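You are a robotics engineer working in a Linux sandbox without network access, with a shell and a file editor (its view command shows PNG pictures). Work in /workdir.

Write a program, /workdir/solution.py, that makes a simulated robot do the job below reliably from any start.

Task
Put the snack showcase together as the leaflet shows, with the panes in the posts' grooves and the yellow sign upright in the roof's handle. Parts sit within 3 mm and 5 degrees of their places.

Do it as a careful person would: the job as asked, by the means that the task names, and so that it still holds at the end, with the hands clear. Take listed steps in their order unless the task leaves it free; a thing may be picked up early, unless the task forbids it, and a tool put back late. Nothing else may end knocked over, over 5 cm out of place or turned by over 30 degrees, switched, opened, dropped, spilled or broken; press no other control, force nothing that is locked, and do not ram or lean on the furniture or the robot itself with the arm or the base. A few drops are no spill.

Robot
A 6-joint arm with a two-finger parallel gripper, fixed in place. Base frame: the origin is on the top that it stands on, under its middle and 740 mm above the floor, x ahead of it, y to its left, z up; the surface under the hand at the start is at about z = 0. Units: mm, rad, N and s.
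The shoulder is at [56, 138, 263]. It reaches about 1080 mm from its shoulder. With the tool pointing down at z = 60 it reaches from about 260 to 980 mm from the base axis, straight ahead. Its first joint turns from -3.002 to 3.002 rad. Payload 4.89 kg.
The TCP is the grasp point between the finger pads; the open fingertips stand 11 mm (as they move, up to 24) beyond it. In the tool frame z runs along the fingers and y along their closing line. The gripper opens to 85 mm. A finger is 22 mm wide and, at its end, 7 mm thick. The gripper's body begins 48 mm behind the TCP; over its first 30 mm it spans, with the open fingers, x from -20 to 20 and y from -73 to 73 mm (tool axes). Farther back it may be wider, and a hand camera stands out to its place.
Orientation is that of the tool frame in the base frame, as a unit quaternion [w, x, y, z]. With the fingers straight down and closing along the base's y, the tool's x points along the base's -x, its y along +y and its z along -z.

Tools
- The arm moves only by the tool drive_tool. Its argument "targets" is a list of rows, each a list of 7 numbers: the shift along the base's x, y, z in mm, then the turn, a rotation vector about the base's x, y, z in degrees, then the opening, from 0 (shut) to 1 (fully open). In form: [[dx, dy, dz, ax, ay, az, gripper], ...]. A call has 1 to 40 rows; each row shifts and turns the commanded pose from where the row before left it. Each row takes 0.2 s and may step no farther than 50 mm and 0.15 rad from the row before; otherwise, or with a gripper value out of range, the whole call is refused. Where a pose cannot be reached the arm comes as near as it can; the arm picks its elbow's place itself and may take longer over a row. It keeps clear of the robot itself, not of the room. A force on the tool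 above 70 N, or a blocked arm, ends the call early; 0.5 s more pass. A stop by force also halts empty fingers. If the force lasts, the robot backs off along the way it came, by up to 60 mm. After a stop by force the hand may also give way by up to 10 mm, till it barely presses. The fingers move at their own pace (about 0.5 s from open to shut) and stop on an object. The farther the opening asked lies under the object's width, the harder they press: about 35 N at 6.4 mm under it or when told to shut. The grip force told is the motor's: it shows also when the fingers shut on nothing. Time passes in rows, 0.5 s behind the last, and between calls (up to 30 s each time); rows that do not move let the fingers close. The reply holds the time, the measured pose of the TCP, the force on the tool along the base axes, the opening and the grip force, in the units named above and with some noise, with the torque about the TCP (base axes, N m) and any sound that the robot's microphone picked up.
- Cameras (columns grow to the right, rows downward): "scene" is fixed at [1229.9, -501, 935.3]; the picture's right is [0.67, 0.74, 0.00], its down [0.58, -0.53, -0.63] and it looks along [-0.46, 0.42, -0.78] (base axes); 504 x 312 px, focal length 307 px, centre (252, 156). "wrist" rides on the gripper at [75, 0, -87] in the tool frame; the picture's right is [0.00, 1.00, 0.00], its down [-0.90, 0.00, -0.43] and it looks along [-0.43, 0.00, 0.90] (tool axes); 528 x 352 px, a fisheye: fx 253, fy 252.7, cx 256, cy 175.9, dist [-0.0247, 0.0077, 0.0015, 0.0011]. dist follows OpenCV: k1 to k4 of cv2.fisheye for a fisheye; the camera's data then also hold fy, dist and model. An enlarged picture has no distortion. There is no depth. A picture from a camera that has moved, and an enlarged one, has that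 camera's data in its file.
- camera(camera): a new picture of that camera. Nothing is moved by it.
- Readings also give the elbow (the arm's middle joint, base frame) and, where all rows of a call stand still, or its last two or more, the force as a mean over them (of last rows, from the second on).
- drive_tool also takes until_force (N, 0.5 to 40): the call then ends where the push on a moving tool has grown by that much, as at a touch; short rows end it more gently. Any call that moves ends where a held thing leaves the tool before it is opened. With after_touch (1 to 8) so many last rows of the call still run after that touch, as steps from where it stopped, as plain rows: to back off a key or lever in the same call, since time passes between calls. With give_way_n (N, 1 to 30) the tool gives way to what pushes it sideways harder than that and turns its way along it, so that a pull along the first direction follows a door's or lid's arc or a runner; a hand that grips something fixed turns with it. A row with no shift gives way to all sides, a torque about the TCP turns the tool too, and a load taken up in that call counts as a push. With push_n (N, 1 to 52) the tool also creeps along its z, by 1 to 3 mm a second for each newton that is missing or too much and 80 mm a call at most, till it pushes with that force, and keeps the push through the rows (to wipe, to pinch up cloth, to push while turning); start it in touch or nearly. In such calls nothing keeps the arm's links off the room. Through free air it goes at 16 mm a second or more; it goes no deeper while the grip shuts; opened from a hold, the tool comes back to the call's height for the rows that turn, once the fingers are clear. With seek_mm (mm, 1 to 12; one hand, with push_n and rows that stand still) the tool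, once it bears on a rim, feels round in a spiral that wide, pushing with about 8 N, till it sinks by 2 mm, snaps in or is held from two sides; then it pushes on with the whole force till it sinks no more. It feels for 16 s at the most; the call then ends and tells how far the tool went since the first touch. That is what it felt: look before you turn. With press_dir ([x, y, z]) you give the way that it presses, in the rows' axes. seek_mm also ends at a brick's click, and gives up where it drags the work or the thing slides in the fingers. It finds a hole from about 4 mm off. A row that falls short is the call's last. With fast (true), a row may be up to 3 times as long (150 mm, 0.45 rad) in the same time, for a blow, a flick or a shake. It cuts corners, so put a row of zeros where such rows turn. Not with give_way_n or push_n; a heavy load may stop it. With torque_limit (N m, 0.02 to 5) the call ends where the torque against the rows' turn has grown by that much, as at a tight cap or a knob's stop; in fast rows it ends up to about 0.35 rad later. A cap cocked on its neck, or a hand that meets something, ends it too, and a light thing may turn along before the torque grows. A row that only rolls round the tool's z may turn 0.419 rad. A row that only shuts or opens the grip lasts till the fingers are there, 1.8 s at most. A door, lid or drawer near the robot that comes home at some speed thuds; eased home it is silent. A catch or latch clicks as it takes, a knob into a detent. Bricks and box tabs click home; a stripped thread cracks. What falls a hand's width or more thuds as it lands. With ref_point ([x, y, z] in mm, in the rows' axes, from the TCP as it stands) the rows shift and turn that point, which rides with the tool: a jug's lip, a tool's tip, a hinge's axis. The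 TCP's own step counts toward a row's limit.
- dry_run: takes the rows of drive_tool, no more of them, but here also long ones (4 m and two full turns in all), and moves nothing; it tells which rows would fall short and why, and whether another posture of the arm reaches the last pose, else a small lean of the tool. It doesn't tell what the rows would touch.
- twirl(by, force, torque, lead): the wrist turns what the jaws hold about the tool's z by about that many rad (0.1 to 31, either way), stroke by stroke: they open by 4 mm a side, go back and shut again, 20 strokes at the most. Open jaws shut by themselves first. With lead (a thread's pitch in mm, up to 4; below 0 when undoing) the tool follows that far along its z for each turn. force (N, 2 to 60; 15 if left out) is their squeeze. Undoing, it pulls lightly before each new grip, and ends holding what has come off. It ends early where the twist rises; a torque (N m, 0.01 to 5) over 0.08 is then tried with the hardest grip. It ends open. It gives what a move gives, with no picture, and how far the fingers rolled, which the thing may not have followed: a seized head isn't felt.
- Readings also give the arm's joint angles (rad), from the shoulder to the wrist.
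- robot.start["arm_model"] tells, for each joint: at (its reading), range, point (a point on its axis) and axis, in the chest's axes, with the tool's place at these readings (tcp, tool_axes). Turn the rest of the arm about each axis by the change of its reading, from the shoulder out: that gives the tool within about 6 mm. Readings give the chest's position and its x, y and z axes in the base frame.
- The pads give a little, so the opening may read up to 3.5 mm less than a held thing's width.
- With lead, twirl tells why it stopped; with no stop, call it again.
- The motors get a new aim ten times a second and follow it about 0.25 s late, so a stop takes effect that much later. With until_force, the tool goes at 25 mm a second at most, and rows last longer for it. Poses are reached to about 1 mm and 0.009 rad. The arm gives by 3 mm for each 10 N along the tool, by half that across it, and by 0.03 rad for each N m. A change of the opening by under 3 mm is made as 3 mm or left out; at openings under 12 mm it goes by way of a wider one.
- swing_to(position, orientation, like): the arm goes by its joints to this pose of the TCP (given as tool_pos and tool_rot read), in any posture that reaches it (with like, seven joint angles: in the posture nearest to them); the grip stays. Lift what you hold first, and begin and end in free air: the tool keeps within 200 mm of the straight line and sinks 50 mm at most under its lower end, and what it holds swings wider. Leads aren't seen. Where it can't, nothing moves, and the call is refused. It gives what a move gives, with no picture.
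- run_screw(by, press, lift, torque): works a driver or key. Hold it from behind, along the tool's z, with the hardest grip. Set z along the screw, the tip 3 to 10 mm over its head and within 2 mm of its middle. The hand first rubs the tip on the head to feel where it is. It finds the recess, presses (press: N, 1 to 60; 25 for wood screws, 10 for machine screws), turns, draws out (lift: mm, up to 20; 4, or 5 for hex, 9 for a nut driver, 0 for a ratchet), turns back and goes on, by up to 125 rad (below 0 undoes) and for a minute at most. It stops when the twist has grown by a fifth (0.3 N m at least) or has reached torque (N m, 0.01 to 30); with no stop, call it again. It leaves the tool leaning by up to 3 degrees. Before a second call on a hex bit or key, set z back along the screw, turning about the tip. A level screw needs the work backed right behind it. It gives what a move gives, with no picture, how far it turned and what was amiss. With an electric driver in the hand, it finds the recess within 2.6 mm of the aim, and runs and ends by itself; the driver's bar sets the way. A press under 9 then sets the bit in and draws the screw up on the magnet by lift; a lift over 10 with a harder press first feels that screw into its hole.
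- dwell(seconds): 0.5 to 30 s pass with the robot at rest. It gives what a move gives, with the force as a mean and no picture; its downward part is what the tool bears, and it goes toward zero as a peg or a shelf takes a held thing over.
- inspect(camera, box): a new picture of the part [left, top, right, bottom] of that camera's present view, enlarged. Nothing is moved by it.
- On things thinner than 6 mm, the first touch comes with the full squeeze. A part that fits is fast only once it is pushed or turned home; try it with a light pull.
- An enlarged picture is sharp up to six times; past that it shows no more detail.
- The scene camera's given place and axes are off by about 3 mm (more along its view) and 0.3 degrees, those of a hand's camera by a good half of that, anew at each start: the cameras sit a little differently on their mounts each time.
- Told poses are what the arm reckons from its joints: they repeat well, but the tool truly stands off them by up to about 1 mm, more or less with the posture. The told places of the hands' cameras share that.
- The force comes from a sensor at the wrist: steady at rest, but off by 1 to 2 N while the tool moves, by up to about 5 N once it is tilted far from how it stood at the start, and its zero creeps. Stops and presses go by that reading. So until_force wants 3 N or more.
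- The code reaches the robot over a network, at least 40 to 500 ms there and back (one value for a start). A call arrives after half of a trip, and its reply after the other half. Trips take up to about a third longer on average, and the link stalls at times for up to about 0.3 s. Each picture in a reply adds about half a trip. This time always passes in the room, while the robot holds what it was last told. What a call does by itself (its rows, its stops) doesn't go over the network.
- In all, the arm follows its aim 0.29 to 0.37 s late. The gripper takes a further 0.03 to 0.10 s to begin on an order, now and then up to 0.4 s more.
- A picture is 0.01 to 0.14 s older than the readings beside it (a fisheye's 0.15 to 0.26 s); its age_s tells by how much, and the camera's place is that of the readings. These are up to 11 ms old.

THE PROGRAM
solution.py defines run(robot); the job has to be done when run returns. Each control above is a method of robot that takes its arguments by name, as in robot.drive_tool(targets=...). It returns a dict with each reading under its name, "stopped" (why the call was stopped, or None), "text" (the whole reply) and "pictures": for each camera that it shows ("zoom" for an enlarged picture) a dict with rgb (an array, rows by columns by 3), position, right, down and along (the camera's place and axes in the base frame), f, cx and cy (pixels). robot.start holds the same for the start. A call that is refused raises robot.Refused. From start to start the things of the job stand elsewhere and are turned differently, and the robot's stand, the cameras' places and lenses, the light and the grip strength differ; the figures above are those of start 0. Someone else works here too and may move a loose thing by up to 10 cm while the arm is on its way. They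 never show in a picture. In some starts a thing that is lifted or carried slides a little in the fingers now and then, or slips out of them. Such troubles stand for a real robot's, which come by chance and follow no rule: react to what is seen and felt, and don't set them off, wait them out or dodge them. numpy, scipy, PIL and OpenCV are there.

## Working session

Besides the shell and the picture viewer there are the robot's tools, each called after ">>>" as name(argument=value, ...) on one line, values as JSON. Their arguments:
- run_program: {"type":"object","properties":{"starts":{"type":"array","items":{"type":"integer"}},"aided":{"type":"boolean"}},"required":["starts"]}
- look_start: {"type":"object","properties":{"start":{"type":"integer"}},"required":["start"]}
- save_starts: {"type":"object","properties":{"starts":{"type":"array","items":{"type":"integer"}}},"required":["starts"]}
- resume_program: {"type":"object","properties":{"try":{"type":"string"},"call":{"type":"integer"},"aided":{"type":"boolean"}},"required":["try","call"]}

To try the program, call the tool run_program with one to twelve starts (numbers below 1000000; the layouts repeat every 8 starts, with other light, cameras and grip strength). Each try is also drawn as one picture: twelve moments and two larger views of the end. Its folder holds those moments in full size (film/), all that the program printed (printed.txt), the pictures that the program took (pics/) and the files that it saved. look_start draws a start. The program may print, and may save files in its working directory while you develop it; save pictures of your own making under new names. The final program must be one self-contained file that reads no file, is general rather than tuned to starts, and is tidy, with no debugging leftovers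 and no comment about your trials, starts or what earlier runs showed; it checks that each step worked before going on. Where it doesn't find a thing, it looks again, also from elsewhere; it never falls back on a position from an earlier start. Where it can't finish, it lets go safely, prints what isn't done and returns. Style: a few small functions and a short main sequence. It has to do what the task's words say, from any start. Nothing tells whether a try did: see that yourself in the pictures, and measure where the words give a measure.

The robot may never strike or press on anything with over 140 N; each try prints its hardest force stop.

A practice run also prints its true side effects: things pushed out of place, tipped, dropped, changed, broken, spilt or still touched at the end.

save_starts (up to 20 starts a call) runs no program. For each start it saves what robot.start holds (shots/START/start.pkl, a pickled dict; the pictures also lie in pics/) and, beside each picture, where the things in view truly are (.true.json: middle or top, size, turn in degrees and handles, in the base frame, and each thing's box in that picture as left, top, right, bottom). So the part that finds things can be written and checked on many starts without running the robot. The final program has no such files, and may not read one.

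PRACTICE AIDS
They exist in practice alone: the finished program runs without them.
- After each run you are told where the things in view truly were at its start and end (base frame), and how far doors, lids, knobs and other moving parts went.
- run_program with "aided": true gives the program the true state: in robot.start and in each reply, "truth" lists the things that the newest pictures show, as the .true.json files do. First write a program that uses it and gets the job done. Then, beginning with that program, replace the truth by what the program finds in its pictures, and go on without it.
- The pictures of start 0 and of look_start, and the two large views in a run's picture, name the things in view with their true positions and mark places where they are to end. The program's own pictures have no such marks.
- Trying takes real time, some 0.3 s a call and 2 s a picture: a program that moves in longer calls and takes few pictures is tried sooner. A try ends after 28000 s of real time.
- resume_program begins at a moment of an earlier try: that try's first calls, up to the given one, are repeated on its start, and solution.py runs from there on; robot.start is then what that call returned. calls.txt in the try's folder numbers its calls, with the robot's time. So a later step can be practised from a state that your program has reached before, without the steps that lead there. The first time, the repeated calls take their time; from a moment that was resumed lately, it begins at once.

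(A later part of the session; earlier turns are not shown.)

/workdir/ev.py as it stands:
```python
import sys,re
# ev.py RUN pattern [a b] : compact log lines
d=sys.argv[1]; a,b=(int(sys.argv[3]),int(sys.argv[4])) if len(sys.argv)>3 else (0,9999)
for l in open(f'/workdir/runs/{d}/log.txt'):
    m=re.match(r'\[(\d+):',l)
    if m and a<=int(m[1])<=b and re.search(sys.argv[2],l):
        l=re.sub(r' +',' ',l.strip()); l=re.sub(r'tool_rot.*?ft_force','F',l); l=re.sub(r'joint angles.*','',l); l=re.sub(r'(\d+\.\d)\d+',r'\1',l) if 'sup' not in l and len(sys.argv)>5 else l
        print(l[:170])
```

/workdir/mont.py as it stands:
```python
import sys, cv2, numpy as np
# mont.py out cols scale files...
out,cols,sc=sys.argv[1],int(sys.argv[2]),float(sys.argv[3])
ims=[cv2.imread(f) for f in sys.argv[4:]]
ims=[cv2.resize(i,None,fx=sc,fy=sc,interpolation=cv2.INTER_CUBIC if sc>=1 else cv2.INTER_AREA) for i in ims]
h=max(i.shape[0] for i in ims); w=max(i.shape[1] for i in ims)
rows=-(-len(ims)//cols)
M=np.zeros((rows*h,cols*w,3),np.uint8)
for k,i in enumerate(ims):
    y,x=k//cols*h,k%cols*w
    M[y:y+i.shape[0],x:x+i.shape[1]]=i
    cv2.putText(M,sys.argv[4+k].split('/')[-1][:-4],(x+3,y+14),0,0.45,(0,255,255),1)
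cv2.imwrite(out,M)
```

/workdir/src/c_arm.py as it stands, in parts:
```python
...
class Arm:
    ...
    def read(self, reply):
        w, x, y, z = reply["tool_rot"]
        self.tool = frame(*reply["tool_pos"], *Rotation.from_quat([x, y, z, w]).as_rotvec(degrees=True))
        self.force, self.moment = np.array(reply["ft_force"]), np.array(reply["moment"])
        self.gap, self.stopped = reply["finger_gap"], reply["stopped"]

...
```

>>> run_program(starts=[76,77,78,79,80,81,82,83])

```text
start 76: the program ran to its end; ended at 947 s after 484 calls; force stops 0; side effects: none; picture: runs/031_start76/film.png
truly, at the start (base frame, mm): showcase base middle [592.0, -177.0, 29.0], turned -9.0 degrees; water pan middle [298.0, -34.0, 14.0], turned -6.0 degrees; snack tray middle [816.0, -262.0, 10.0], turned -5.0 degrees; snack tray middle [915.0, -306.0, 10.0], turned 1.0 degrees; snack tray middle [1040.0, -283.0, 10.0], turned 22.0 degrees; corner post middle [576.0, 28.0, 84.0], turned -3.0 degrees; corner post middle [636.0, 25.0, 84.0], turned -3.0 degrees; corner post middle [696.0, 21.0, 84.0], turned -3.0 degrees; corner post middle [756.0, 18.0, 84.0], turned -3.0 degrees; short pane middle [917.0, -45.0, 70.0], turned -19.0 degrees; short pane middle [927.0, -14.0, 70.0], turned -19.0 degrees; long pane middle [938.0, 17.0, 70.0], turned -19.0 degrees; long pane middle [948.0, 49.0, 70.0], turned -19.0 degrees; showcase roof middle [254.0, -238.0, 20.0], turned 6.0 degrees; snack sign middle [906.0, -78.0, 36.0], turned -19.0 degrees; post block middle [666.0, 23.0, 12.0], turned -3.0 degrees
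truly, at the end (base frame, mm): showcase base middle [592.0, -177.0, 29.0], turned -9.0 degrees; snack tray middle [671.0, -189.0, 62.0], turned -9.0 degrees; corner post middle [733.0, -117.0, 102.0], turned -9.0 degrees; corner post middle [452.0, -236.0, 102.0], turned -9.0 degrees; corner post middle [709.0, -276.0, 102.0], turned -9.0 degrees; short pane middle [721.0, -197.0, 116.0], turned 81.0 degrees; long pane middle [580.0, -256.0, 116.0], turned -9.0 degrees; showcase roof middle [592.0, -177.0, 192.0], turned -9.0 degrees; snack sign middle [592.0, -177.0, 228.0], turned -9.0 degrees; post block middle [666.0, 23.0, 12.0], turned -3.0 degrees
the showcase is together

start 77: the program ran to its end; ended at 739 s after 428 calls; force stops 0; side effects: none; picture: runs/031_start77/film.png
truly, at the start (base frame, mm): showcase base middle [605.0, -151.0, 29.0], turned 4.0 degrees; water pan middle [283.0, -17.0, 14.0], turned 0.0 degrees; snack tray middle [822.0, -222.0, 10.0], turned -9.0 degrees; snack tray middle [926.0, -222.0, 10.0], turned 1.0 degrees; snack tray middle [1054.0, -192.0, 10.0], turned -1.0 degrees; corner post middle [450.0, 43.0, 84.0], turned -12.0 degrees; corner post middle [508.0, 30.0, 84.0], turned -12.0 degrees; corner post middle [567.0, 18.0, 84.0], turned -12.0 degrees; corner post middle [626.0, 6.0, 84.0], turned -12.0 degrees; short pane middle [937.0, -17.0, 70.0], turned 14.0 degrees; short pane middle [929.0, 15.0, 70.0], turned 14.0 degrees; long pane middle [921.0, 47.0, 70.0], turned 14.0 degrees; long pane middle [914.0, 79.0, 70.0], turned 14.0 degrees; showcase roof middle [243.0, -205.0, 20.0], turned 4.0 degrees; snack sign middle [945.0, -51.0, 36.0], turned 14.0 degrees; leaflet middle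 [326.0, 229.0, 133.0], turned 8.0 degrees
truly, at the end (base frame, mm): showcase base middle [605.0, -151.0, 29.0], turned 4.0 degrees; water pan middle [605.0, -151.0, 36.0], turned 5.0 degrees; snack tray middle [606.0, -151.0, 62.0], turned 4.0 degrees; snack tray middle [528.0, -157.0, 62.0], turned 4.0 degrees; snack tray middle [685.0, -145.0, 62.0], turned 4.0 degrees; corner post middle [470.0, -81.0, 102.0], turned 4.0 degrees; corner post middle [729.0, -62.0, 102.0], turned 4.0 degrees; corner post middle [482.0, -241.0, 102.0], turned 4.0 degrees; corner post middle [741.0, -221.0, 102.0], turned 4.0 degrees; short pane middle [476.0, -161.0, 116.0], turned 95.0 degrees; short pane middle [734.0, -141.0, 116.0], turned 94.0 degrees; long pane middle [1033.0, 35.0, 22.0], turned 13.0 degrees; long pane middle [914.0, 79.0, 70.0], turned 14.0 degrees; showcase roof middle [243.0, -205.0, 20.0], turned 4.0 degrees; snack sign middle [936.0, -56.0, 36.0], turned 14.0 degrees; post block middle [538.0, 24.0, 12.0], turned -12.0 degrees
long pane: it slipped out of the fingers
long pane: no long pane is to be seen
no long pane is to be seen; not done: long pane, long pane, roof, sign

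start 78: the program ran to its end; ended at 886 s after 496 calls; force stops 0; side effects: none; picture: runs/031_start78/film.png
truly, at the start (base frame, mm): showcase base middle [604.0, -165.0, 29.0], turned 4.0 degrees; water pan middle [295.0, -12.0, 14.0], turned 19.0 degrees; snack tray middle [819.0, -289.0, 10.0], turned 6.0 degrees; snack tray middle [927.0, -295.0, 10.0], turned -6.0 degrees; snack tray middle [1055.0, -252.0, 10.0], turned -13.0 degrees; corner post middle [446.0, -16.0, 84.0], turned 7.0 degrees; corner post middle [506.0, -9.0, 84.0], turned 7.0 degrees; corner post middle [565.0, -2.0, 84.0], turned 7.0 degrees; corner post middle [625.0, 5.0, 84.0], turned 7.0 degrees; short pane middle [860.0, -37.0, 70.0], turned -25.0 degrees; short pane middle [874.0, -7.0, 70.0], turned -25.0 degrees; long pane middle [888.0, 23.0, 70.0], turned -25.0 degrees; long pane middle [901.0, 53.0, 70.0], turned -25.0 degrees; showcase roof middle [283.0, -220.0, 20.0], turned 0.0 degrees; snack sign middle [846.0, -69.0, 36.0], turned -25.0 degrees; leaflet middle [319.0, 198.0, 133.0], turned 0.0 degrees
truly, at the end (base frame, mm): showcase base middle [604.0, -165.0, 29.0], turned 4.0 degrees; snack tray middle [527.0, -170.0, 62.0], turned 4.0 degrees; snack tray middle [685.0, -159.0, 62.0], turned 5.0 degrees; corner post middle [728.0, -75.0, 102.0], turned 4.0 degrees; corner post middle [480.0, -254.0, 102.0], turned 4.0 degrees; corner post middle [740.0, -235.0, 102.0], turned 4.0 degrees; short pane middle [735.0, -155.0, 116.0], turned 94.0 degrees; long pane middle [611.0, -245.0, 116.0], turned 4.0 degrees; showcase roof middle [604.0, -165.0, 192.0], turned 4.0 degrees; snack sign middle [605.0, -165.0, 228.0], turned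 4.0 degrees; post block middle [535.0, -6.0, 12.0], turned 6.0 degrees
the showcase is together

start 79: the program ran to its end; ended at 1008 s after 537 calls; force stops 0; side effects: none; picture: runs/031_start79/film.png
truly, at the start (base frame, mm): showcase base middle [596.0, -165.0, 29.0], turned -9.0 degrees; water pan middle [247.0, -17.0, 14.0], turned -21.0 degrees; snack tray middle [822.0, -174.0, 10.0], turned -2.0 degrees; snack tray middle [920.0, -222.0, 10.0], turned 6.0 degrees; snack tray middle [1079.0, -201.0, 10.0], turned 12.0 degrees; corner post middle [522.0, 20.0, 84.0], turned 8.0 degrees; corner post middle [582.0, 28.0, 84.0], turned 8.0 degrees; corner post middle [641.0, 36.0, 84.0], turned 8.0 degrees; corner post middle [701.0, 45.0, 84.0], turned 8.0 degrees; short pane middle [913.0, 29.0, 70.0], turned 35.0 degrees; short pane middle [894.0, 56.0, 70.0], turned 35.0 degrees; long pane middle [875.0, 83.0, 70.0], turned 35.0 degrees; long pane middle [856.0, 110.0, 70.0], turned 35.0 degrees; showcase roof middle [266.0, -212.0, 20.0], turned 1.0 degrees; leaflet middle [354.0, 237.0, 133.0], turned 6.0 degrees; post block middle [611.0, 32.0, 12.0], turned 8.0 degrees
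truly, at the end (base frame, mm): showcase base middle [596.0, -165.0, 29.0], turned -9.0 degrees; snack tray middle [596.0, -165.0, 62.0], turned -9.0 degrees; snack tray middle [518.0, -152.0, 62.0], turned -10.0 degrees; snack tray middle [674.0, -179.0, 62.0], turned -9.0 degrees; corner post middle [480.0, -65.0, 102.0], turned -9.0 degrees; corner post middle [454.0, -223.0, 102.0], turned -10.0 degrees; corner post middle [711.0, -265.0, 102.0], turned -9.0 degrees; short pane middle [468.0, -144.0, 116.0], turned 81.0 degrees; long pane middle [584.0, -245.0, 116.0], turned -9.0 degrees; showcase roof middle [595.0, -165.0, 192.0], turned -9.0 degrees; snack sign middle [596.0, -166.0, 228.0], turned -9.0 degrees; post block middle [611.0, 32.0, 12.0], turned 8.0 degrees
tray: it slipped out of the fingers
the showcase is together

start 80: the program ran to its end; ended at 856 s after 503 calls; force stops 0; side effects: none; picture: runs/031_start80/film.png
truly, at the start (base frame, mm): showcase base middle [602.0, -119.0, 29.0], turned -2.0 degrees; water pan middle [397.0, 60.0, 14.0], turned 1.0 degrees; snack tray middle [831.0, -202.0, 10.0], turned 0.0 degrees; snack tray middle [925.0, -163.0, 10.0], turned 3.0 degrees; snack tray middle [1075.0, -170.0, 10.0], turned -12.0 degrees; corner post middle [606.0, 34.0, 84.0], turned -1.0 degrees; corner post middle [666.0, 33.0, 84.0], turned -1.0 degrees; corner post middle [726.0, 31.0, 84.0], turned -1.0 degrees; corner post middle [786.0, 30.0, 84.0], turned -1.0 degrees; short pane middle [939.0, 37.0, 70.0], turned -26.0 degrees; short pane middle [953.0, 67.0, 70.0], turned -26.0 degrees; long pane middle [968.0, 96.0, 70.0], turned -26.0 degrees; long pane middle [982.0, 126.0, 70.0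], turned -26.0 degrees; showcase roof middle [271.0, -141.0, 20.0], turned -6.0 degrees; snack sign middle [923.0, 6.0, 36.0], turned -26.0 degrees
truly, at the end (base frame, mm): showcase base middle [602.0, -119.0, 29.0], turned -2.0 degrees; snack tray middle [602.0, -119.0, 62.0], turned -2.0 degrees; snack tray middle [681.0, -122.0, 62.0], turned -2.0 degrees; corner post middle [735.0, -44.0, 102.0], turned -2.0 degrees; corner post middle [729.0, -204.0, 102.0], turned -2.0 degrees; short pane middle [732.0, -123.0, 116.0], turned 88.0 degrees; long pane middle [606.0, -39.0, 116.0], turned -2.0 degrees; showcase roof middle [601.0, -119.0, 192.0], turned -2.0 degrees; snack sign middle [602.0, -119.0, 228.0], turned -2.0 degrees; post block middle [696.0, 32.0, 12.0], turned -2.0 degrees
tray: it does not go home
tray: it does not go home
the showcase is together

start 81: the program ran to its end; ended at 810 s after 492 calls; force stops 0; side effects: none; picture: runs/031_start81/film.png
truly, at the start (base frame, mm): showcase base middle [599.0, -116.0, 29.0], turned 2.0 degrees; water pan middle [268.0, -2.0, 14.0], turned 15.0 degrees; snack tray middle [811.0, -232.0, 10.0], turned 6.0 degrees; snack tray middle [917.0, -243.0, 10.0], turned -5.0 degrees; snack tray middle [1079.0, -191.0, 10.0], turned 19.0 degrees; corner post middle [475.0, 49.0, 84.0], turned 1.0 degrees; corner post middle [535.0, 50.0, 84.0], turned 1.0 degrees; corner post middle [595.0, 51.0, 84.0], turned 1.0 degrees; corner post middle [655.0, 53.0, 84.0], turned 1.0 degrees; short pane middle [890.0, -72.0, 70.0], turned -3.0 degrees; short pane middle [892.0, -39.0, 70.0], turned -3.0 degrees; long pane middle [894.0, -6.0, 70.0], turned -3.0 degrees; long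 pane middle [896.0, 27.0, 70.0], turned -3.0 degrees; showcase roof middle [261.0, -189.0, 20.0], turned 2.0 degrees; snack sign middle [888.0, -107.0, 36.0], turned -3.0 degrees; post block middle [565.0, 51.0, 12.0], turned 1.0 degrees
truly, at the end (base frame, mm): showcase base middle [599.0, -116.0, 29.0], turned 2.0 degrees; snack tray middle [600.0, -115.0, 62.0], turned 1.0 degrees; snack tray middle [520.0, -117.0, 62.0], turned 1.0 degrees; snack tray middle [679.0, -113.0, 62.0], turned 1.0 degrees; corner post middle [727.0, -32.0, 102.0], turned 2.0 degrees; corner post middle [472.0, -199.0, 102.0], turned 2.0 degrees; corner post middle [732.0, -192.0, 102.0], turned 1.0 degrees; short pane middle [729.0, -111.0, 116.0], turned 92.0 degrees; long pane middle [598.0, -35.0, 116.0], turned 1.0 degrees; long pane middle [601.0, -195.0, 116.0], turned 2.0 degrees; showcase roof middle [598.0, -116.0, 192.0], turned 2.0 degrees; snack sign middle [599.0, -116.0, 228.0], turned 1.0 degrees
the showcase is together

start 82: the program ran to its end; ended at 921 s after 477 calls; force stops 0; side effects: none; picture: runs/031_start82/film.png
truly, at the start (base frame, mm): showcase base middle [600.0, -129.0, 29.0], turned 9.0 degrees; water pan middle [262.0, -13.0, 14.0], turned 1.0 degrees; snack tray middle [827.0, -242.0, 10.0], turned 0.0 degrees; snack tray middle [932.0, -235.0, 10.0], turned 1.0 degrees; snack tray middle [1067.0, -223.0, 10.0], turned -11.0 degrees; corner post middle [541.0, 53.0, 84.0], turned -4.0 degrees; corner post middle [601.0, 49.0, 84.0], turned -4.0 degrees; corner post middle [661.0, 46.0, 84.0], turned -4.0 degrees; corner post middle [721.0, 42.0, 84.0], turned -4.0 degrees; short pane middle [958.0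, -54.0, 70.0], turned -9.0 degrees; short pane middle [963.0, -22.0, 70.0], turned -9.0 degrees; long pane middle [968.0, 11.0, 70.0], turned -9.0 degrees; long pane middle [973.0, 44.0, 70.0], turned -9.0 degrees; showcase roof middle [271.0, -183.0, 20.0], turned 2.0 degrees; snack sign middle [953.0, -89.0, 36.0], turned -9.0 degrees; post block middle [631.0, 47.0, 12.0], turned -4.0 degrees
truly, at the end (base frame, mm): showcase base middle [600.0, -129.0, 29.0], turned 9.0 degrees; snack tray middle [600.0, -128.0, 62.0], turned 9.0 degrees; snack tray middle [523.0, -141.0, 62.0], turned 9.0 degrees; snack tray middle [679.0, -115.0, 62.0], turned 9.0 degrees; corner post middle [715.0, -29.0, 102.0], turned 9.0 degrees; corner post middle [484.0, -229.0, 102.0], turned 9.0 degrees; corner post middle [741.0, -187.0, 102.0], turned 9.0 degrees; short pane middle [728.0, -108.0, 116.0], turned 99.0 degrees; long pane middle [613.0, -208.0, 116.0], turned 9.0 degrees; showcase roof middle [599.0, -129.0, 192.0], turned 9.0 degrees; snack sign middle [599.0, -128.0, 228.0], turned 10.0 degrees; post block middle [631.0, 48.0, 12.0], turned -4.0 degrees
the showcase is together

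start 83: the program ran to its end; ended at 839 s after 503 calls; force stops 0; side effects: none; picture: runs/031_start83/film.png
truly, at the start (base frame, mm): showcase base middle [613.0, -68.0, 29.0], turned 0.0 degrees; water pan middle [319.0, 50.0, 14.0], turned 6.0 degrees; snack tray middle [816.0, -170.0, 10.0], turned 1.0 degrees; snack tray middle [916.0, -184.0, 10.0], turned -4.0 degrees; snack tray middle [1031.0, -201.0, 10.0], turned -8.0 degrees; corner post middle [578.0, 91.0, 84.0], turned 1.0 degrees; corner post middle [638.0, 93.0, 84.0], turned 1.0 degrees; corner post middle [698.0, 94.0, 84.0], turned 1.0 degrees; corner post middle [758.0, 95.0, 84.0], turned 1.0 degrees; short pane middle [943.0, 21.0, 70.0], turned -31.0 degrees; short pane middle [959.0, 49.0, 70.0], turned -31.0 degrees; long pane middle [976.0, 78.0, 70.0], turned -31.0 degrees; long pane middle [993.0, 106.0, 70.0], turned -31.0 degrees; showcase roof middle [254.0, -162.0, 20.0], turned 0.0 degrees; snack sign middle [925.0, -9.0, 36.0], turned -31.0 degrees; post block middle [668.0, 93.0, 12.0], turned 1.0 degrees
truly, at the end (base frame, mm): showcase base middle [613.0, -68.0, 29.0], turned 0.0 degrees; snack tray middle [692.0, -69.0, 62.0], turned -180.0 degrees; corner post middle [743.0, 11.0, 102.0], turned 0.0 degrees; corner post middle [482.0, -147.0, 102.0], turned 0.0 degrees; corner post middle [742.0, -148.0, 102.0], turned 0.0 degrees; short pane middle [743.0, -69.0, 116.0], turned 90.0 degrees; long pane middle [612.0, -148.0, 116.0], turned 0.0 degrees; showcase roof middle [612.0, -68.0, 192.0], turned 0.0 degrees; snack sign middle [613.0, -68.0, 228.0], turned 0.0 degrees
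short pane: it slipped out of the fingers
the showcase is together
```

```bash
cd /workdir; python3 ev.py 031_start77 'long pane|reply| at ' 355 385 | cut -c1-170; python3 ev.py 031_start83 'short pane|reply| at ' 280 400 | cut -c1-170 | grep -B3 -A6 slipped; cat > tmp/t.py <<'EOF'
exec(open('dev.py').read())
import os
a=sorted(glob.glob('runs/031_start77/pics/*_scene.png'))[1]
aw=a.replace('scene','wrist').replace(a[-13:-10],'%03d'%(int(a[-13:-10])-1))
os.system(f'python3 mont.py tmp/m.png 2 1.5 {a} {aw}')
EOF
python3 tmp/t.py
```

```text
[366:657] see long pane [-0. 3.89 -0.06 -1.76 0. -0. ] 1.0
[366:657] grasp long pane [920.71 48.93 132.94 -1.75 -0.21 13.7 ] [ 0. 0. -15. 0. 165. 0.]
[372:670] grab long pane 3.9 [-1.5 -2.6 1. ]
[374:673] reply: t: 673.4 | tool_pos: [920.5, 48.0, 298.6] | F: [-1.1, -2.2, 0.8] | moment: [0.33, -0.12, 0.05] | finger_gap: 0.0 | gripper_force: 21.8 | 
[374:673] !! long pane: it slipped out of the fingers
[374:673] at [920.5 48. 298.6] gap 0.0 F [-1.1 -2.2 0.8] stopped in row 6: the held thing left the tool; the commanded pose is now the measured one
[296:460] grasp short pane [944.1 21.35 132.94 -1.7 0.47 -30.58] [ 0. 0. -15. 0. 165. 0.]
[302:472] grab short pane 4.0 [-0.2 -0.5 0.7]
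[304:474] reply: t: 474.4 | tool_pos: [943.4, 21.1, 250.6] | F: [0.1, -0.3, 0.5] | moment: [0.07, 0.01, -0.01] | finger_gap: 0.0 | gripper_force: 34.5 | 
[304:474] !! short pane: it slipped out of the fingers
[304:474] at [943.4 21.1 250.6] gap 0.0 F [ 0.1 -0.3 0.5] stopped in row 4: the held thing left the tool; the commanded pose is now the measured one
[322:494] see short pane [-0. 10.02 -0.4 -4.53 0. -0. ] 0.4
[325:500] see short pane [-0. -0.24 -0. 0.11 0. -0. ] 0.98
[325:500] grasp short pane [943.98 21.14 132.95 -1.6 0.44 -30.58] [ 0. 0. -15. 0. 165. 0.]
[332:514] grab short pane 4.0 [ 0.2 -0.5 1.2]
[346:549] lower short pane True [ 0.19 -0.17 0.95 0.17 -0.49 0.19] [ 0.9 2.2 -1.1] [0.17 0.12 0.05]
```

View /workdir/tmp/m.png

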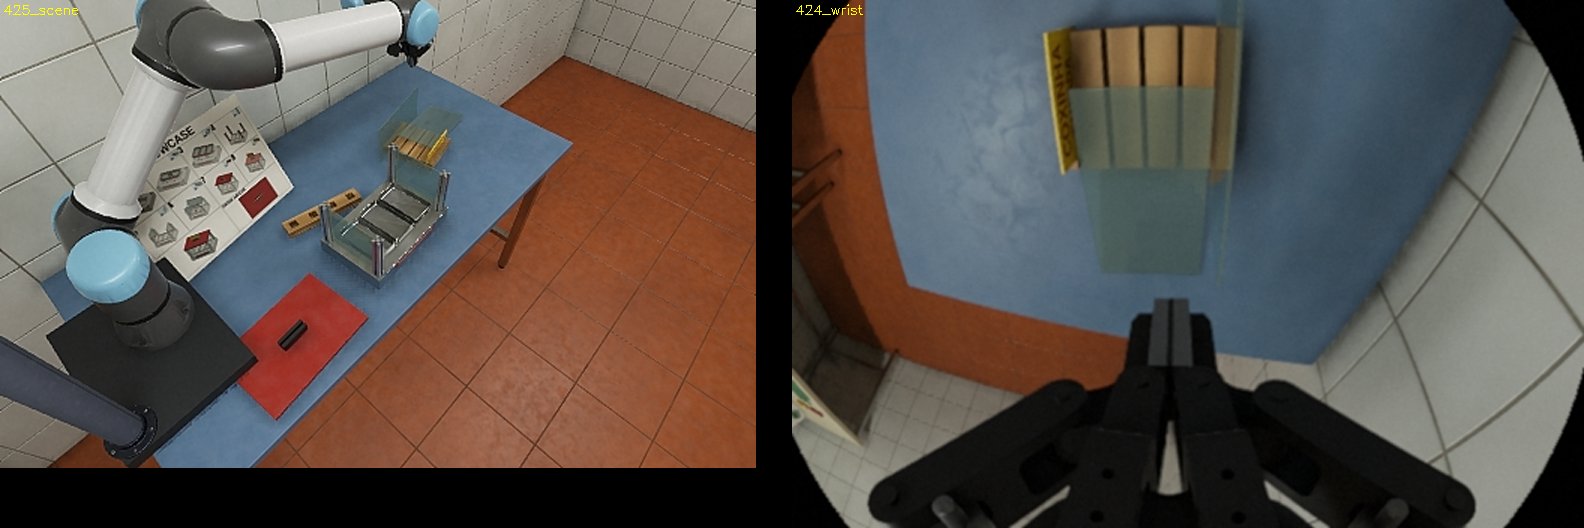

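```bash
cd /workdir; ls; wc -l src/*; cat build.sh
```

```text
__pycache__
build.sh
dev.py
devtools.py
ev.py
lg.py
lib_explore.py
mont.py
pics
res.py
runs
shots
solution.py
src
src_v018
st.py
start0
sub.py
tmp
   78 src/a_geom.py
   95 src/a_parts.py
  205 src/b_vision.py
  155 src/c_arm.py
  212 src/d_find.py
   98 src/e_hunt.py
  373 src/f_job.py
   42 src/z_debug.py
 1258 total
#!/bin/bash
cd /workdir; cat src/a_geom.py src/a_parts.py src/b_vision.py src/c_arm.py src/d_find.py src/e_hunt.py src/f_job.py > solution.py
[ "$1" = final ] || cat src/z_debug.py >> solution.py
[ -n "$2" ] && cat $2 >> solution.py
python3 -m py_compile solution.py
```

```bash
cd /workdir; cat src/a_geom.py src/a_parts.py src/b_vision.py
```

```text
"""Builds the snack showcase in the leaflet's order: pan, trays, posts, panes, roof, sign.

Poses are 4x4 matrices in the robot's base frame (mm, degrees). A part's own frame lies in the
middle of its top, x along its length and z up.
"""
from contextlib import suppress
from dataclasses import dataclass, field

import cv2
import numpy as np
from scipy.ndimage import gaussian_filter1d, map_coordinates, maximum_filter1d
from scipy.optimize import least_squares
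from scipy.spatial.transform import Rotation


class Trouble(Exception):
    """A step did not work, and may be tried again."""


class Stuck(Exception):
    """The job cannot go on."""


# ---------------------------------------------------------------- poses

def frame(x=0.0, y=0.0, z=0.0, rx=0.0, ry=0.0, rz=0.0):
    pose = np.eye(4)
    pose[:3, :3] = Rotation.from_rotvec([rx, ry, rz], degrees=True).as_matrix()
    pose[:3, 3] = x, y, z
    return pose


inv = np.linalg.inv


def moved(pose, points):
    return np.asarray(points, float) @ pose[:3, :3].T + pose[:3, 3]


def turn_of(pose):
    return Rotation.from_matrix(pose[:3, :3]).as_rotvec(degrees=True)


def numbers(pose):
    return np.r_[pose[:3, 3], turn_of(pose)]


def yaw_of(pose):
    return np.degrees(np.arctan2(-pose[0, 1], pose[1, 1]))


def tilt_of(pose):
    return np.degrees(np.arccos(np.clip(pose[2, 2], -1, 1)))


def apart(one, other):
    return np.linalg.norm(one[:3, 3] - other[:3, 3])


def raised(pose, height):
    return frame(z=height) @ pose


def hand(x=0.0, y=0.0, z=0.0, yaw=0.0, lean=0.0):
    """The tool pointing down, its camera on the -x side; a lean swings the fingers toward +x."""
    return frame(x, y, z, rz=yaw) @ frame(ry=180.0 - lean)


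def outline(length, width, x=0.0, y=0.0, z=0.0, corner=0.0):
    """The four sides of a level rectangle, and the middles of its corners if these are rounded."""
    a, b = length / 2, width / 2
    sides = [[(-a + corner, s * b, 0), (a - corner, s * b, 0)] for s in (-1, 1)]
    sides += [[(s * a, -b + corner, 0), (s * a, b - corner, 0)] for s in (-1, 1)]
    sides += [[(s * (a - 0.55 * corner), t * (b - 0.05 * corner), 0), (s * (a - 0.05 * corner), t * (b - 0.55 * corner), 0)]
              for s in (-1, 1) for t in (-1, 1) if corner]
    return np.array(sides) + (x, y, z)


# ---------------------------------------------------------------- the robot and the parts

CAMERA = frame(75, 0, -86.7, ry=-25.47) @ frame(rz=90)
FULL_GAP = 85.3
FOLDED, STRETCHED = 160.0, 806.0         # the least and the greatest span from shoulder to wrist
ELBOW_ROOM = 190.0                       # how far the elbow may swing out toward the wall on the left
PLATE_FRONT, PLATE_SIDE = 150.0, -215.0  # the robot's own foot plate overhangs the table up to here
PLATE_TOP = 100.0
LEAFLET_END = 620.0                      # the leaflet stands on the left, between the robot and this x


@dataclass(eq=False)
class Part:
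    name: str
    size: tuple
    rests: float                # the height of its own frame where it waits
    edges: np.ndarray           # seen from above
    close_edges: np.ndarray = None    # seen once the hand is at it, if they are others
    spacing: float = 4.0        # of the points at which the edges are checked from close by
    colour: str = ""
    lookout: int = 0            # where the search for it begins
    turns: tuple = (0, 180)     # about its z, after which it is the same
    grasps: tuple = ()          # poses of the tool in the part's frame
    gap: float = FULL_GAP       # the opening with which the fingers come and go
    sinks: float = 0.0          # how far it goes down past the first edge that it can meet
    play: float = 28.0          # how much higher than reckoned it may be felt to stand on its seat

    def __post_init__(self):
        self.close_edges = self.edges if self.close_edges is None else self.close_edges
        self.corners = np.vstack([outline(*self.size[:2], z=z)[:2] for z in (0, -self.size[2])]).reshape(-1, 3)

    def same_poses(self, pose):
        return [pose @ frame(rz=turn) for turn in self.turns]


def upright(xs, ys, top, bottom):
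    return np.array([[(x, y, top), (x, y, bottom)] for x in xs for y in ys], float)


def pane(name, length):
    return Part(name, (length, 4, 127), 133, outline(length, 4)[:2],
                grasps=(hand(z=-15, lean=15), hand(-30, z=-5, lean=22), hand(z=-10, yaw=180, lean=-38)),
                gap=16, sinks=130)


SOCKETS = [(x, y) for y in (-80, 80) for x in (130, -130)]
FINGERS = np.array([edge for y in (-42.6, 42.6) for edge in (
    [(-11, y, -24), (-11, y, 6)], [(-8, y, 10.4), (8, y, 10.4)], [(11, y * 1.02, 10.4), (11, y * 1.16, 10.4)])])
HAND = np.vstack([outline(40, 146, z=-48), outline(30, 50, 80, z=-65), outline(80, 80, z=-120), outline(90, 90, z=-200)])

BASE = Part("base", (293.7, 193.7, 52), 52,
            np.vstack([outline(293.7, 193.7), outline(196.4, 96.8)] + [outline(20.9, 20.9, *at) for at in SOCKETS]),
            colour="steel", lookout=1)
BLOCK = Part("post block", (230, 44, 24), 24, outline(230, 44), colour="wood", lookout=1)
RACK = Part("pane rack", (140, 170, 26), 26,
            np.vstack([outline(140, 170)] + [outline(140, 4.8, y=y)[:2] for y in range(-66, 67, 33)]),
            colour="wood", lookout=2)
PAN = Part("water pan", (190, 90, 28), 28, outline(190, 90, z=-6, corner=8),
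           colour="steel", grasps=(hand(5, 0, 4, lean=-20), hand(5, 0, 4, lean=-30)), gap=30, sinks=30)
TRAY_RIM = outline(71, 129, z=-0.8, corner=8)
TRAY = Part("tray", (72, 130, 20), 20, TRAY_RIM, np.vstack([TRAY_RIM, outline(70.4, 110, z=-17.9)[2:3]]),
            colour="steel", lookout=2, gap=20, sinks=5, play=1.9,
            grasps=tuple(hand(0, y, z, lean=lean) for y in (-63.5, 63.5) for z, lean in ((11, 0), (13.5, 20))))
POST = Part("post", (20, 20, 160), 164,
            np.vstack([outline(8, 8), upright([-10], (-10, 10), -40, -160), outline(20, 20, z=-160)[2:3]]
                      + [outline(6, 6, x, y) for x in (-7, 7) for y in (-7, 7)]),
            spacing=1.5, turns=(0, 90, -90, 180), gap=40, sinks=30,
            grasps=(hand(z=-22), hand(-18, z=-15, lean=50), hand(18.5, z=-15, lean=-55)))
LYING_POST = Part("post", (157.5, 20, 20), 20, np.vstack([outline(157.5, 20), outline(95, 5)[:2]]), turns=(0,), gap=40,
                  grasps=tuple(hand(x, 0, 8, yaw) for x in (0, -20, 20, -40, 40, -60, 60) for yaw in (0, 180)))
POST_IN_LYING = frame(78.75, 0, -10, ry=90)
SHORT_PANE, LONG_PANE = PANES = pane("short pane", 150), pane("long pane", 250)
SIGN = Part("sign", (130, 3, 60), 66, np.vstack([outline(130, 3), upright((-65, 65), [-1.5], 0, -40)]),
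            np.vstack([outline(130, 3), upright([-65], (-1.5, 1.5), 0, -60), outline(130, 3, z=-60)[2:3]]),
            spacing=0.25, turns=(0,),
            grasps=(hand(-10, z=-8), hand(z=-3, lean=20), hand(z=-8, yaw=180), hand(z=-6, yaw=180, lean=-35)),
            gap=16, sinks=14, play=12)
ROOF = Part("roof", (292, 192, 13), 13, np.vstack([outline(292, 192), outline(70, 22, z=24)]),
            colour="red", grasps=(hand(4, 0, 29, lean=-20),), gap=46, sinks=8, play=2.5)
SHEETS = (*PANES, SIGN)
HOLDERS = {POST: BLOCK, SHORT_PANE: RACK, LONG_PANE: RACK, SIGN: RACK}
SPOTS = {POST: [frame(x, 0, 140) for x in (90, 30, -30, -90)], SIGN: [frame(0, -66, 40)],
         SHORT_PANE: [frame(0, y, 107) for y in (-33, 0)], LONG_PANE: [frame(0, y, 107) for y in (33, 66)]}
TRAY_TOPS = 72.0

# Each part with its place in the base's frame.
PLAN = [(PAN, frame(z=-2)),
        *[(TRAY, frame(x, 0, 20)) for x in (0, -79, 79)],
        *[(POST, frame(x, y, 130)) for x, y in SOCKETS],
        *[(SHORT_PANE, frame(x, 0, 127, rz=90)) for x in (-130, 130)],
        *[(LONG_PANE, frame(0, y, 127)) for y in (80, -80)],
        (ROOF, frame(z=133)),
        (SIGN, frame(z=206))]


# ---------------------------------------------------------------- fitting edge models to pictures

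class View:
    """A picture from the hand, with its camera's pose corrected by the calibrated mount."""

    def __init__(self, picture, mount, gap, tool=None):
        told = np.eye(4)
        told[:3] = np.column_stack([picture[key] for key in ("right", "down", "along", "position")])
        self.lens, self.tool = picture, told @ inv(CAMERA) if tool is None else tool
        self.camera, self.hidden = self.tool @ CAMERA @ mount, gripper_boxes(self.tool, gap)
        self.image = cv2.GaussianBlur(np.sqrt(picture["rgb"].astype(np.float32) + 8) * 16, (0, 0), 0.6)

    def project(self, points):
        return project(self.lens, self.camera, points)

    def sample(self, pixels):
        flat = pixels.reshape(len(pixels), -1, 2).astype(np.float32)
        colours = cv2.remap(self.image, flat, None, cv2.INTER_LINEAR, borderMode=cv2.BORDER_REPLICATE)
        return colours.reshape(*pixels.shape[:-1], 3)

    def shows(self, points, boxes=()):
        """Which points lie inside the picture and behind none of the boxes (pose, low, high)."""
        pixels = self.project(points)
        seen = np.all((pixels > 3) & (pixels < np.array(self.image.shape[1::-1]) - 4), -1)
        for pose, low, high in [*self.hidden, *boxes]:
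            eye, ends = moved(inv(pose), self.camera[:3, 3]), moved(inv(pose), points.reshape(-1, 3))
            cuts = (np.array([low, high]) - eye)[:, None] / (ends - eye + 1e-9)
            seen &= (cuts.min(0).max(-1).clip(0) > cuts.max(0).min(-1).clip(None, 1)).reshape(seen.shape)
        return seen


def project(lens, camera, points):
    x, y, z = np.moveaxis(moved(inv(camera), points), -1, 0)
    if "dist" in lens:
        off_axis = np.maximum(np.hypot(x, y), 1e-9)
        angle = np.arctan2(off_axis, z)
        scale = angle * np.polyval([*lens["dist"][::-1], 1.0], angle ** 2) / off_axis
    else:
        scale = 1 / np.maximum(z, 1e-3)
    return np.stack([lens["f"] * x * scale + lens["cx"], lens.get("fy", lens["f"]) * y * scale + lens["cy"]], -1) - 0.5


def gripper_boxes(tool, gap):
    """What of the hand itself can stand in the camera's way."""
    tip, inner = fingertip(gap) + 1, gap / 2 - 1
    boxes = [(tool, (-40, -75, -120), (21, 75, -46))]
    knuckle = np.linspace((inner + 28, tip - 43), (68, -54), 4)
    for side in (tool, tool @ frame(rz=180)):
        boxes += [(side, (-12, inner, -60), (12, inner + 10, tip)),
                  (side, (-12, inner, -60), (12, inner + 19, tip - 12)),
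                  (side, (-20, max(inner - 22, min(inner, 10)), -60), (20, inner + 20, tip - 42))]
        boxes += [(side, (-14, inner, -60), (14, y, z)) for y, z in knuckle]
    return boxes


def fingertip(gap):
    """How far the fingertips stand beyond the TCP."""
    return np.sqrt(57.15 ** 2 - (gap / 2 - 5.4) ** 2) - 33.0


def dots(edges, spacing):
    """Points along the edges, the stretch of edge that each stands for, and that edge's index."""
    points, stretches, owners = [], [], []
    for index, (a, b) in enumerate(edges):
        count = int(np.clip(np.linalg.norm(b - a) / spacing, 2, 24))
        points.append(a + np.outer((np.arange(count) + 1) / (count + 1), b - a))
        stretches.append(np.tile((b - a) / (count + 1), (count, 1)))
        owners += [index] * count
    return np.vstack(points), np.vstack(stretches), np.array(owners)


class Probe:
    """The contrast across a model's edges in one view, as far to each side as `spans` can move them."""
    STEP = 0.5

    def __init__(self, view, edges, pose, spans, boxes=(), spacing=5.0):
        points, stretches, owners = dots(edges, spacing)
        seen = view.shows(moved(pose, points), boxes)
        if seen.sum() < 4:
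            raise Trouble("too little of it is in view")
        self.view, self.points, self.owners = view, points[seen], owners[seen]
        self.pixels = view.project(moved(pose, self.points))
        along = (view.project(moved(pose, self.points + stretches[seen] / 100)) - self.pixels) * 100
        length = np.linalg.norm(along, axis=1, keepdims=True) + 1e-9
        self.normals = along[:, ::-1] * (1, -1) / length
        self.slopes = np.stack([self.offsets(pose @ frame(*step)) * 100 for step in np.eye(6) / 100], -1)
        self.reach = int(min((np.abs(self.slopes) @ spans).max(), 120)) + 8
        across = np.arange(-self.reach, self.reach + 0.1, self.STEP)
        strip = (self.pixels[:, None, None] + across[:, None, None] * self.normals[:, None, None]
                 + np.linspace(-0.5, 0.5, 15)[:, None] * (along / length * length.clip(4, 24))[:, None, None])
        change = gaussian_filter1d(view.sample(strip).mean(2), 1.2, axis=1, order=1) / self.STEP
        self.contrast = np.linalg.norm(change, axis=-1)
        self.grain = np.clip(np.percentile(self.contrast, 30), 0.3, 1.2)

    def offsets(self, pose):
        return np.sum((self.view.project(moved(pose, self.points)) - self.pixels) * self.normals, -1)

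    def votes(self, steps, blur):
        """How well the edges are backed after each of these small steps of the pose."""
        strength = self.contrast / (self.contrast + 8 * self.grain)
        strength = maximum_filter1d(strength, 2 * int(blur / self.STEP) + 1, axis=1)
        total = np.zeros(len(steps))
        for row, slope in zip(strength, self.slopes):
            total += row.take(((steps @ slope + self.reach) / self.STEP + 0.5).astype(int), mode="clip")
        return total

    def peaks(self, width):
        """The offset of the best edge near each point, and whether there is one."""
        c = self.contrast
        across = np.arange(1, c.shape[1] - 1) * self.STEP - self.reach
        tops = (c[:, 1:-1] >= c[:, :-2]) & (c[:, 1:-1] > c[:, 2:]) & (c[:, 1:-1] > 3 * self.grain)
        worth = tops * c[:, 1:-1] * np.exp(-0.5 * (across / width) ** 2)
        best, rows = worth.argmax(1), np.arange(len(c))
        left, middle, right = (c[rows, best + k] for k in range(3))
        fine = 0.5 * (left - right) / np.minimum(left - 2 * middle + right, -1e-6)
        return across[best] + fine.clip(-1, 1) * self.STEP, tops[rows, best] & (np.abs(across[best]) < 2.5 * width)


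def search(views, edges, pose, spans, **options):
    """The best pose on a grid of steps within `spans`, and that grid's pitch."""
    probes = [Probe(view, edges, pose, spans, **options) for view in views]
    gains = np.sqrt(np.mean(np.vstack([p.slopes for p in probes]) ** 2, 0))
    pitch = 0.8
    while np.prod(2 * np.ceil(spans * gains / pitch) + 1) > 60000:
        pitch *= 1.15
    counts = np.ceil(spans * gains / pitch).astype(int)
    axes = [np.linspace(-span, span, 2 * count + 1) for span, count in zip(spans, counts)]
    steps = np.stack(np.meshgrid(*axes), -1).reshape(-1, 6)
    best = steps[np.argmax(sum(p.votes(steps, 0.6 * pitch) for p in probes) - 0.3 * steps ** 2 @ (spans + 1e-3) ** -2)]
    return pose @ frame(*best), spans / np.maximum(counts, 1)


def fit(views, edges, pose, spans, slack=0.0, **options):
    """The pose near `pose` at which the edges match the views, and the share of them that do.

    `spans` (x, y, z, rx, ry, rz) are searched; `slack` is given only to the final adjustment.
    """
    spans = np.array(spans, float)
    pose, pitch = search(views, edges, pose, spans, **options)
    pose, _ = search(views, edges, pose, np.minimum(spans, 2.5 * pitch), **options)
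    prior, total = 1 / np.maximum(spans + slack, 1e-4) ** 2, np.zeros(6)
    for width in (2.0, 1.5, 1.2, 1.0):
        probes = [Probe(view, edges, pose, np.zeros(6), **options) for view in views]
        offsets, found = np.hstack([p.peaks(width) for p in probes])
        slopes, step = np.vstack([p.slopes for p in probes]), np.zeros(6)
        for _ in range(4):
            weights = found / (1 + ((offsets - slopes @ step) / (0.5 * width)) ** 2)
            step = np.linalg.solve((slopes.T * weights) @ slopes + np.diag(prior),
                                   (slopes.T * weights) @ offsets - prior * total)
        pose, total = pose @ frame(*step), total + step
    return pose, np.mean(found * (np.abs(offsets - slopes @ step) < 1.2))


# ---------------------------------------------------------------- spotting things by colour

CELL = 3.0
MAP_X, MAP_Y = np.meshgrid(np.arange(60, 1300, CELL), np.arange(-520, 400, CELL))


def colour_maps(view, height):
    """The view laid flat on a level plane, as maps of how well each cell fits each material."""
    points = np.stack([MAP_X, MAP_Y, np.full_like(MAP_X, height)], -1)
    seen = view.shows(points)
    r, g, b = np.moveaxis(2 * np.log(cv2.GaussianBlur(view.sample(view.project(points)), (0, 0), 0.7)), -1, 0)
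    warm, green = r - b, g - (r + b) / 2
    table = seen & (warm <= np.percentile(warm[seen], 30)) if seen.any() else ~seen
    warm, green = warm - np.median(warm[table]), green - np.median(green[table])

    def over(value, low, high):
        return np.clip((value - low) / (high - low), 0, 1).astype(np.float32) * seen

    thing = over(warm, 0.2, 0.33)
    return {"thing": thing + np.float32(0.5) * ~seen,
            "steel": thing * over(warm, 0.85, 0.7) * over(abs(green), 0.11, 0.07),
            "wood": thing * over(green, 0.0, 0.04) * np.maximum(over(warm, 0.65, 0.8), over(green, 0.04, 0.08)),
            "red": thing * over(green, -0.05, -0.1)}


def spot(view, part):
    """Level poses at which a patch of the part's colour and size lies in the view, the best first."""
    maps, (length, width) = colour_maps(view, part.rests), part.size[:2]
    rows, columns = MAP_X.shape
    side = int(np.hypot(rows, columns))

    def box(image, margin):
        size = [2 * int(round((extent / 2 + margin) / CELL - 0.5)) + 1 for extent in (length, width)]
        return cv2.boxFilter(image, -1, size, normalize=False), size[0] * size[1]

    yaws, scores = np.arange(-90, 90, 4.0), []
    for yaw in yaws:
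        turn = cv2.getRotationMatrix2D((columns / 2, rows / 2), yaw, 1)
        turn[:, 2] += (side - columns) / 2, (side - rows) / 2
        own, thing = (cv2.warpAffine(maps[key], turn, (side, side), borderValue=0.5 * (key == "thing"))
                      for key in (part.colour, "wood" if part.colour == "wood" else "thing"))
        (inside, cells), (near, few), (far, many) = box(own, -2), box(thing, 5), box(thing, 14)
        score = inside / cells - (far - near) / (many - few)
        scores.append(cv2.warpAffine(score, turn, (columns, rows), flags=cv2.WARP_INVERSE_MAP))
    best, turns, found = np.max(scores, 0), np.argmax(scores, 0), []
    while best.max() > 0.45 and len(found) < 6:
        cell = np.unravel_index(best.argmax(), best.shape)
        found.append((best[cell], frame(MAP_X[cell], MAP_Y[cell], part.rests, rz=yaws[turns[cell]])))
        best[np.hypot(MAP_X - MAP_X[cell], MAP_Y - MAP_Y[cell]) < 0.9 * min(length, width) + 10] = 0
    return found
```

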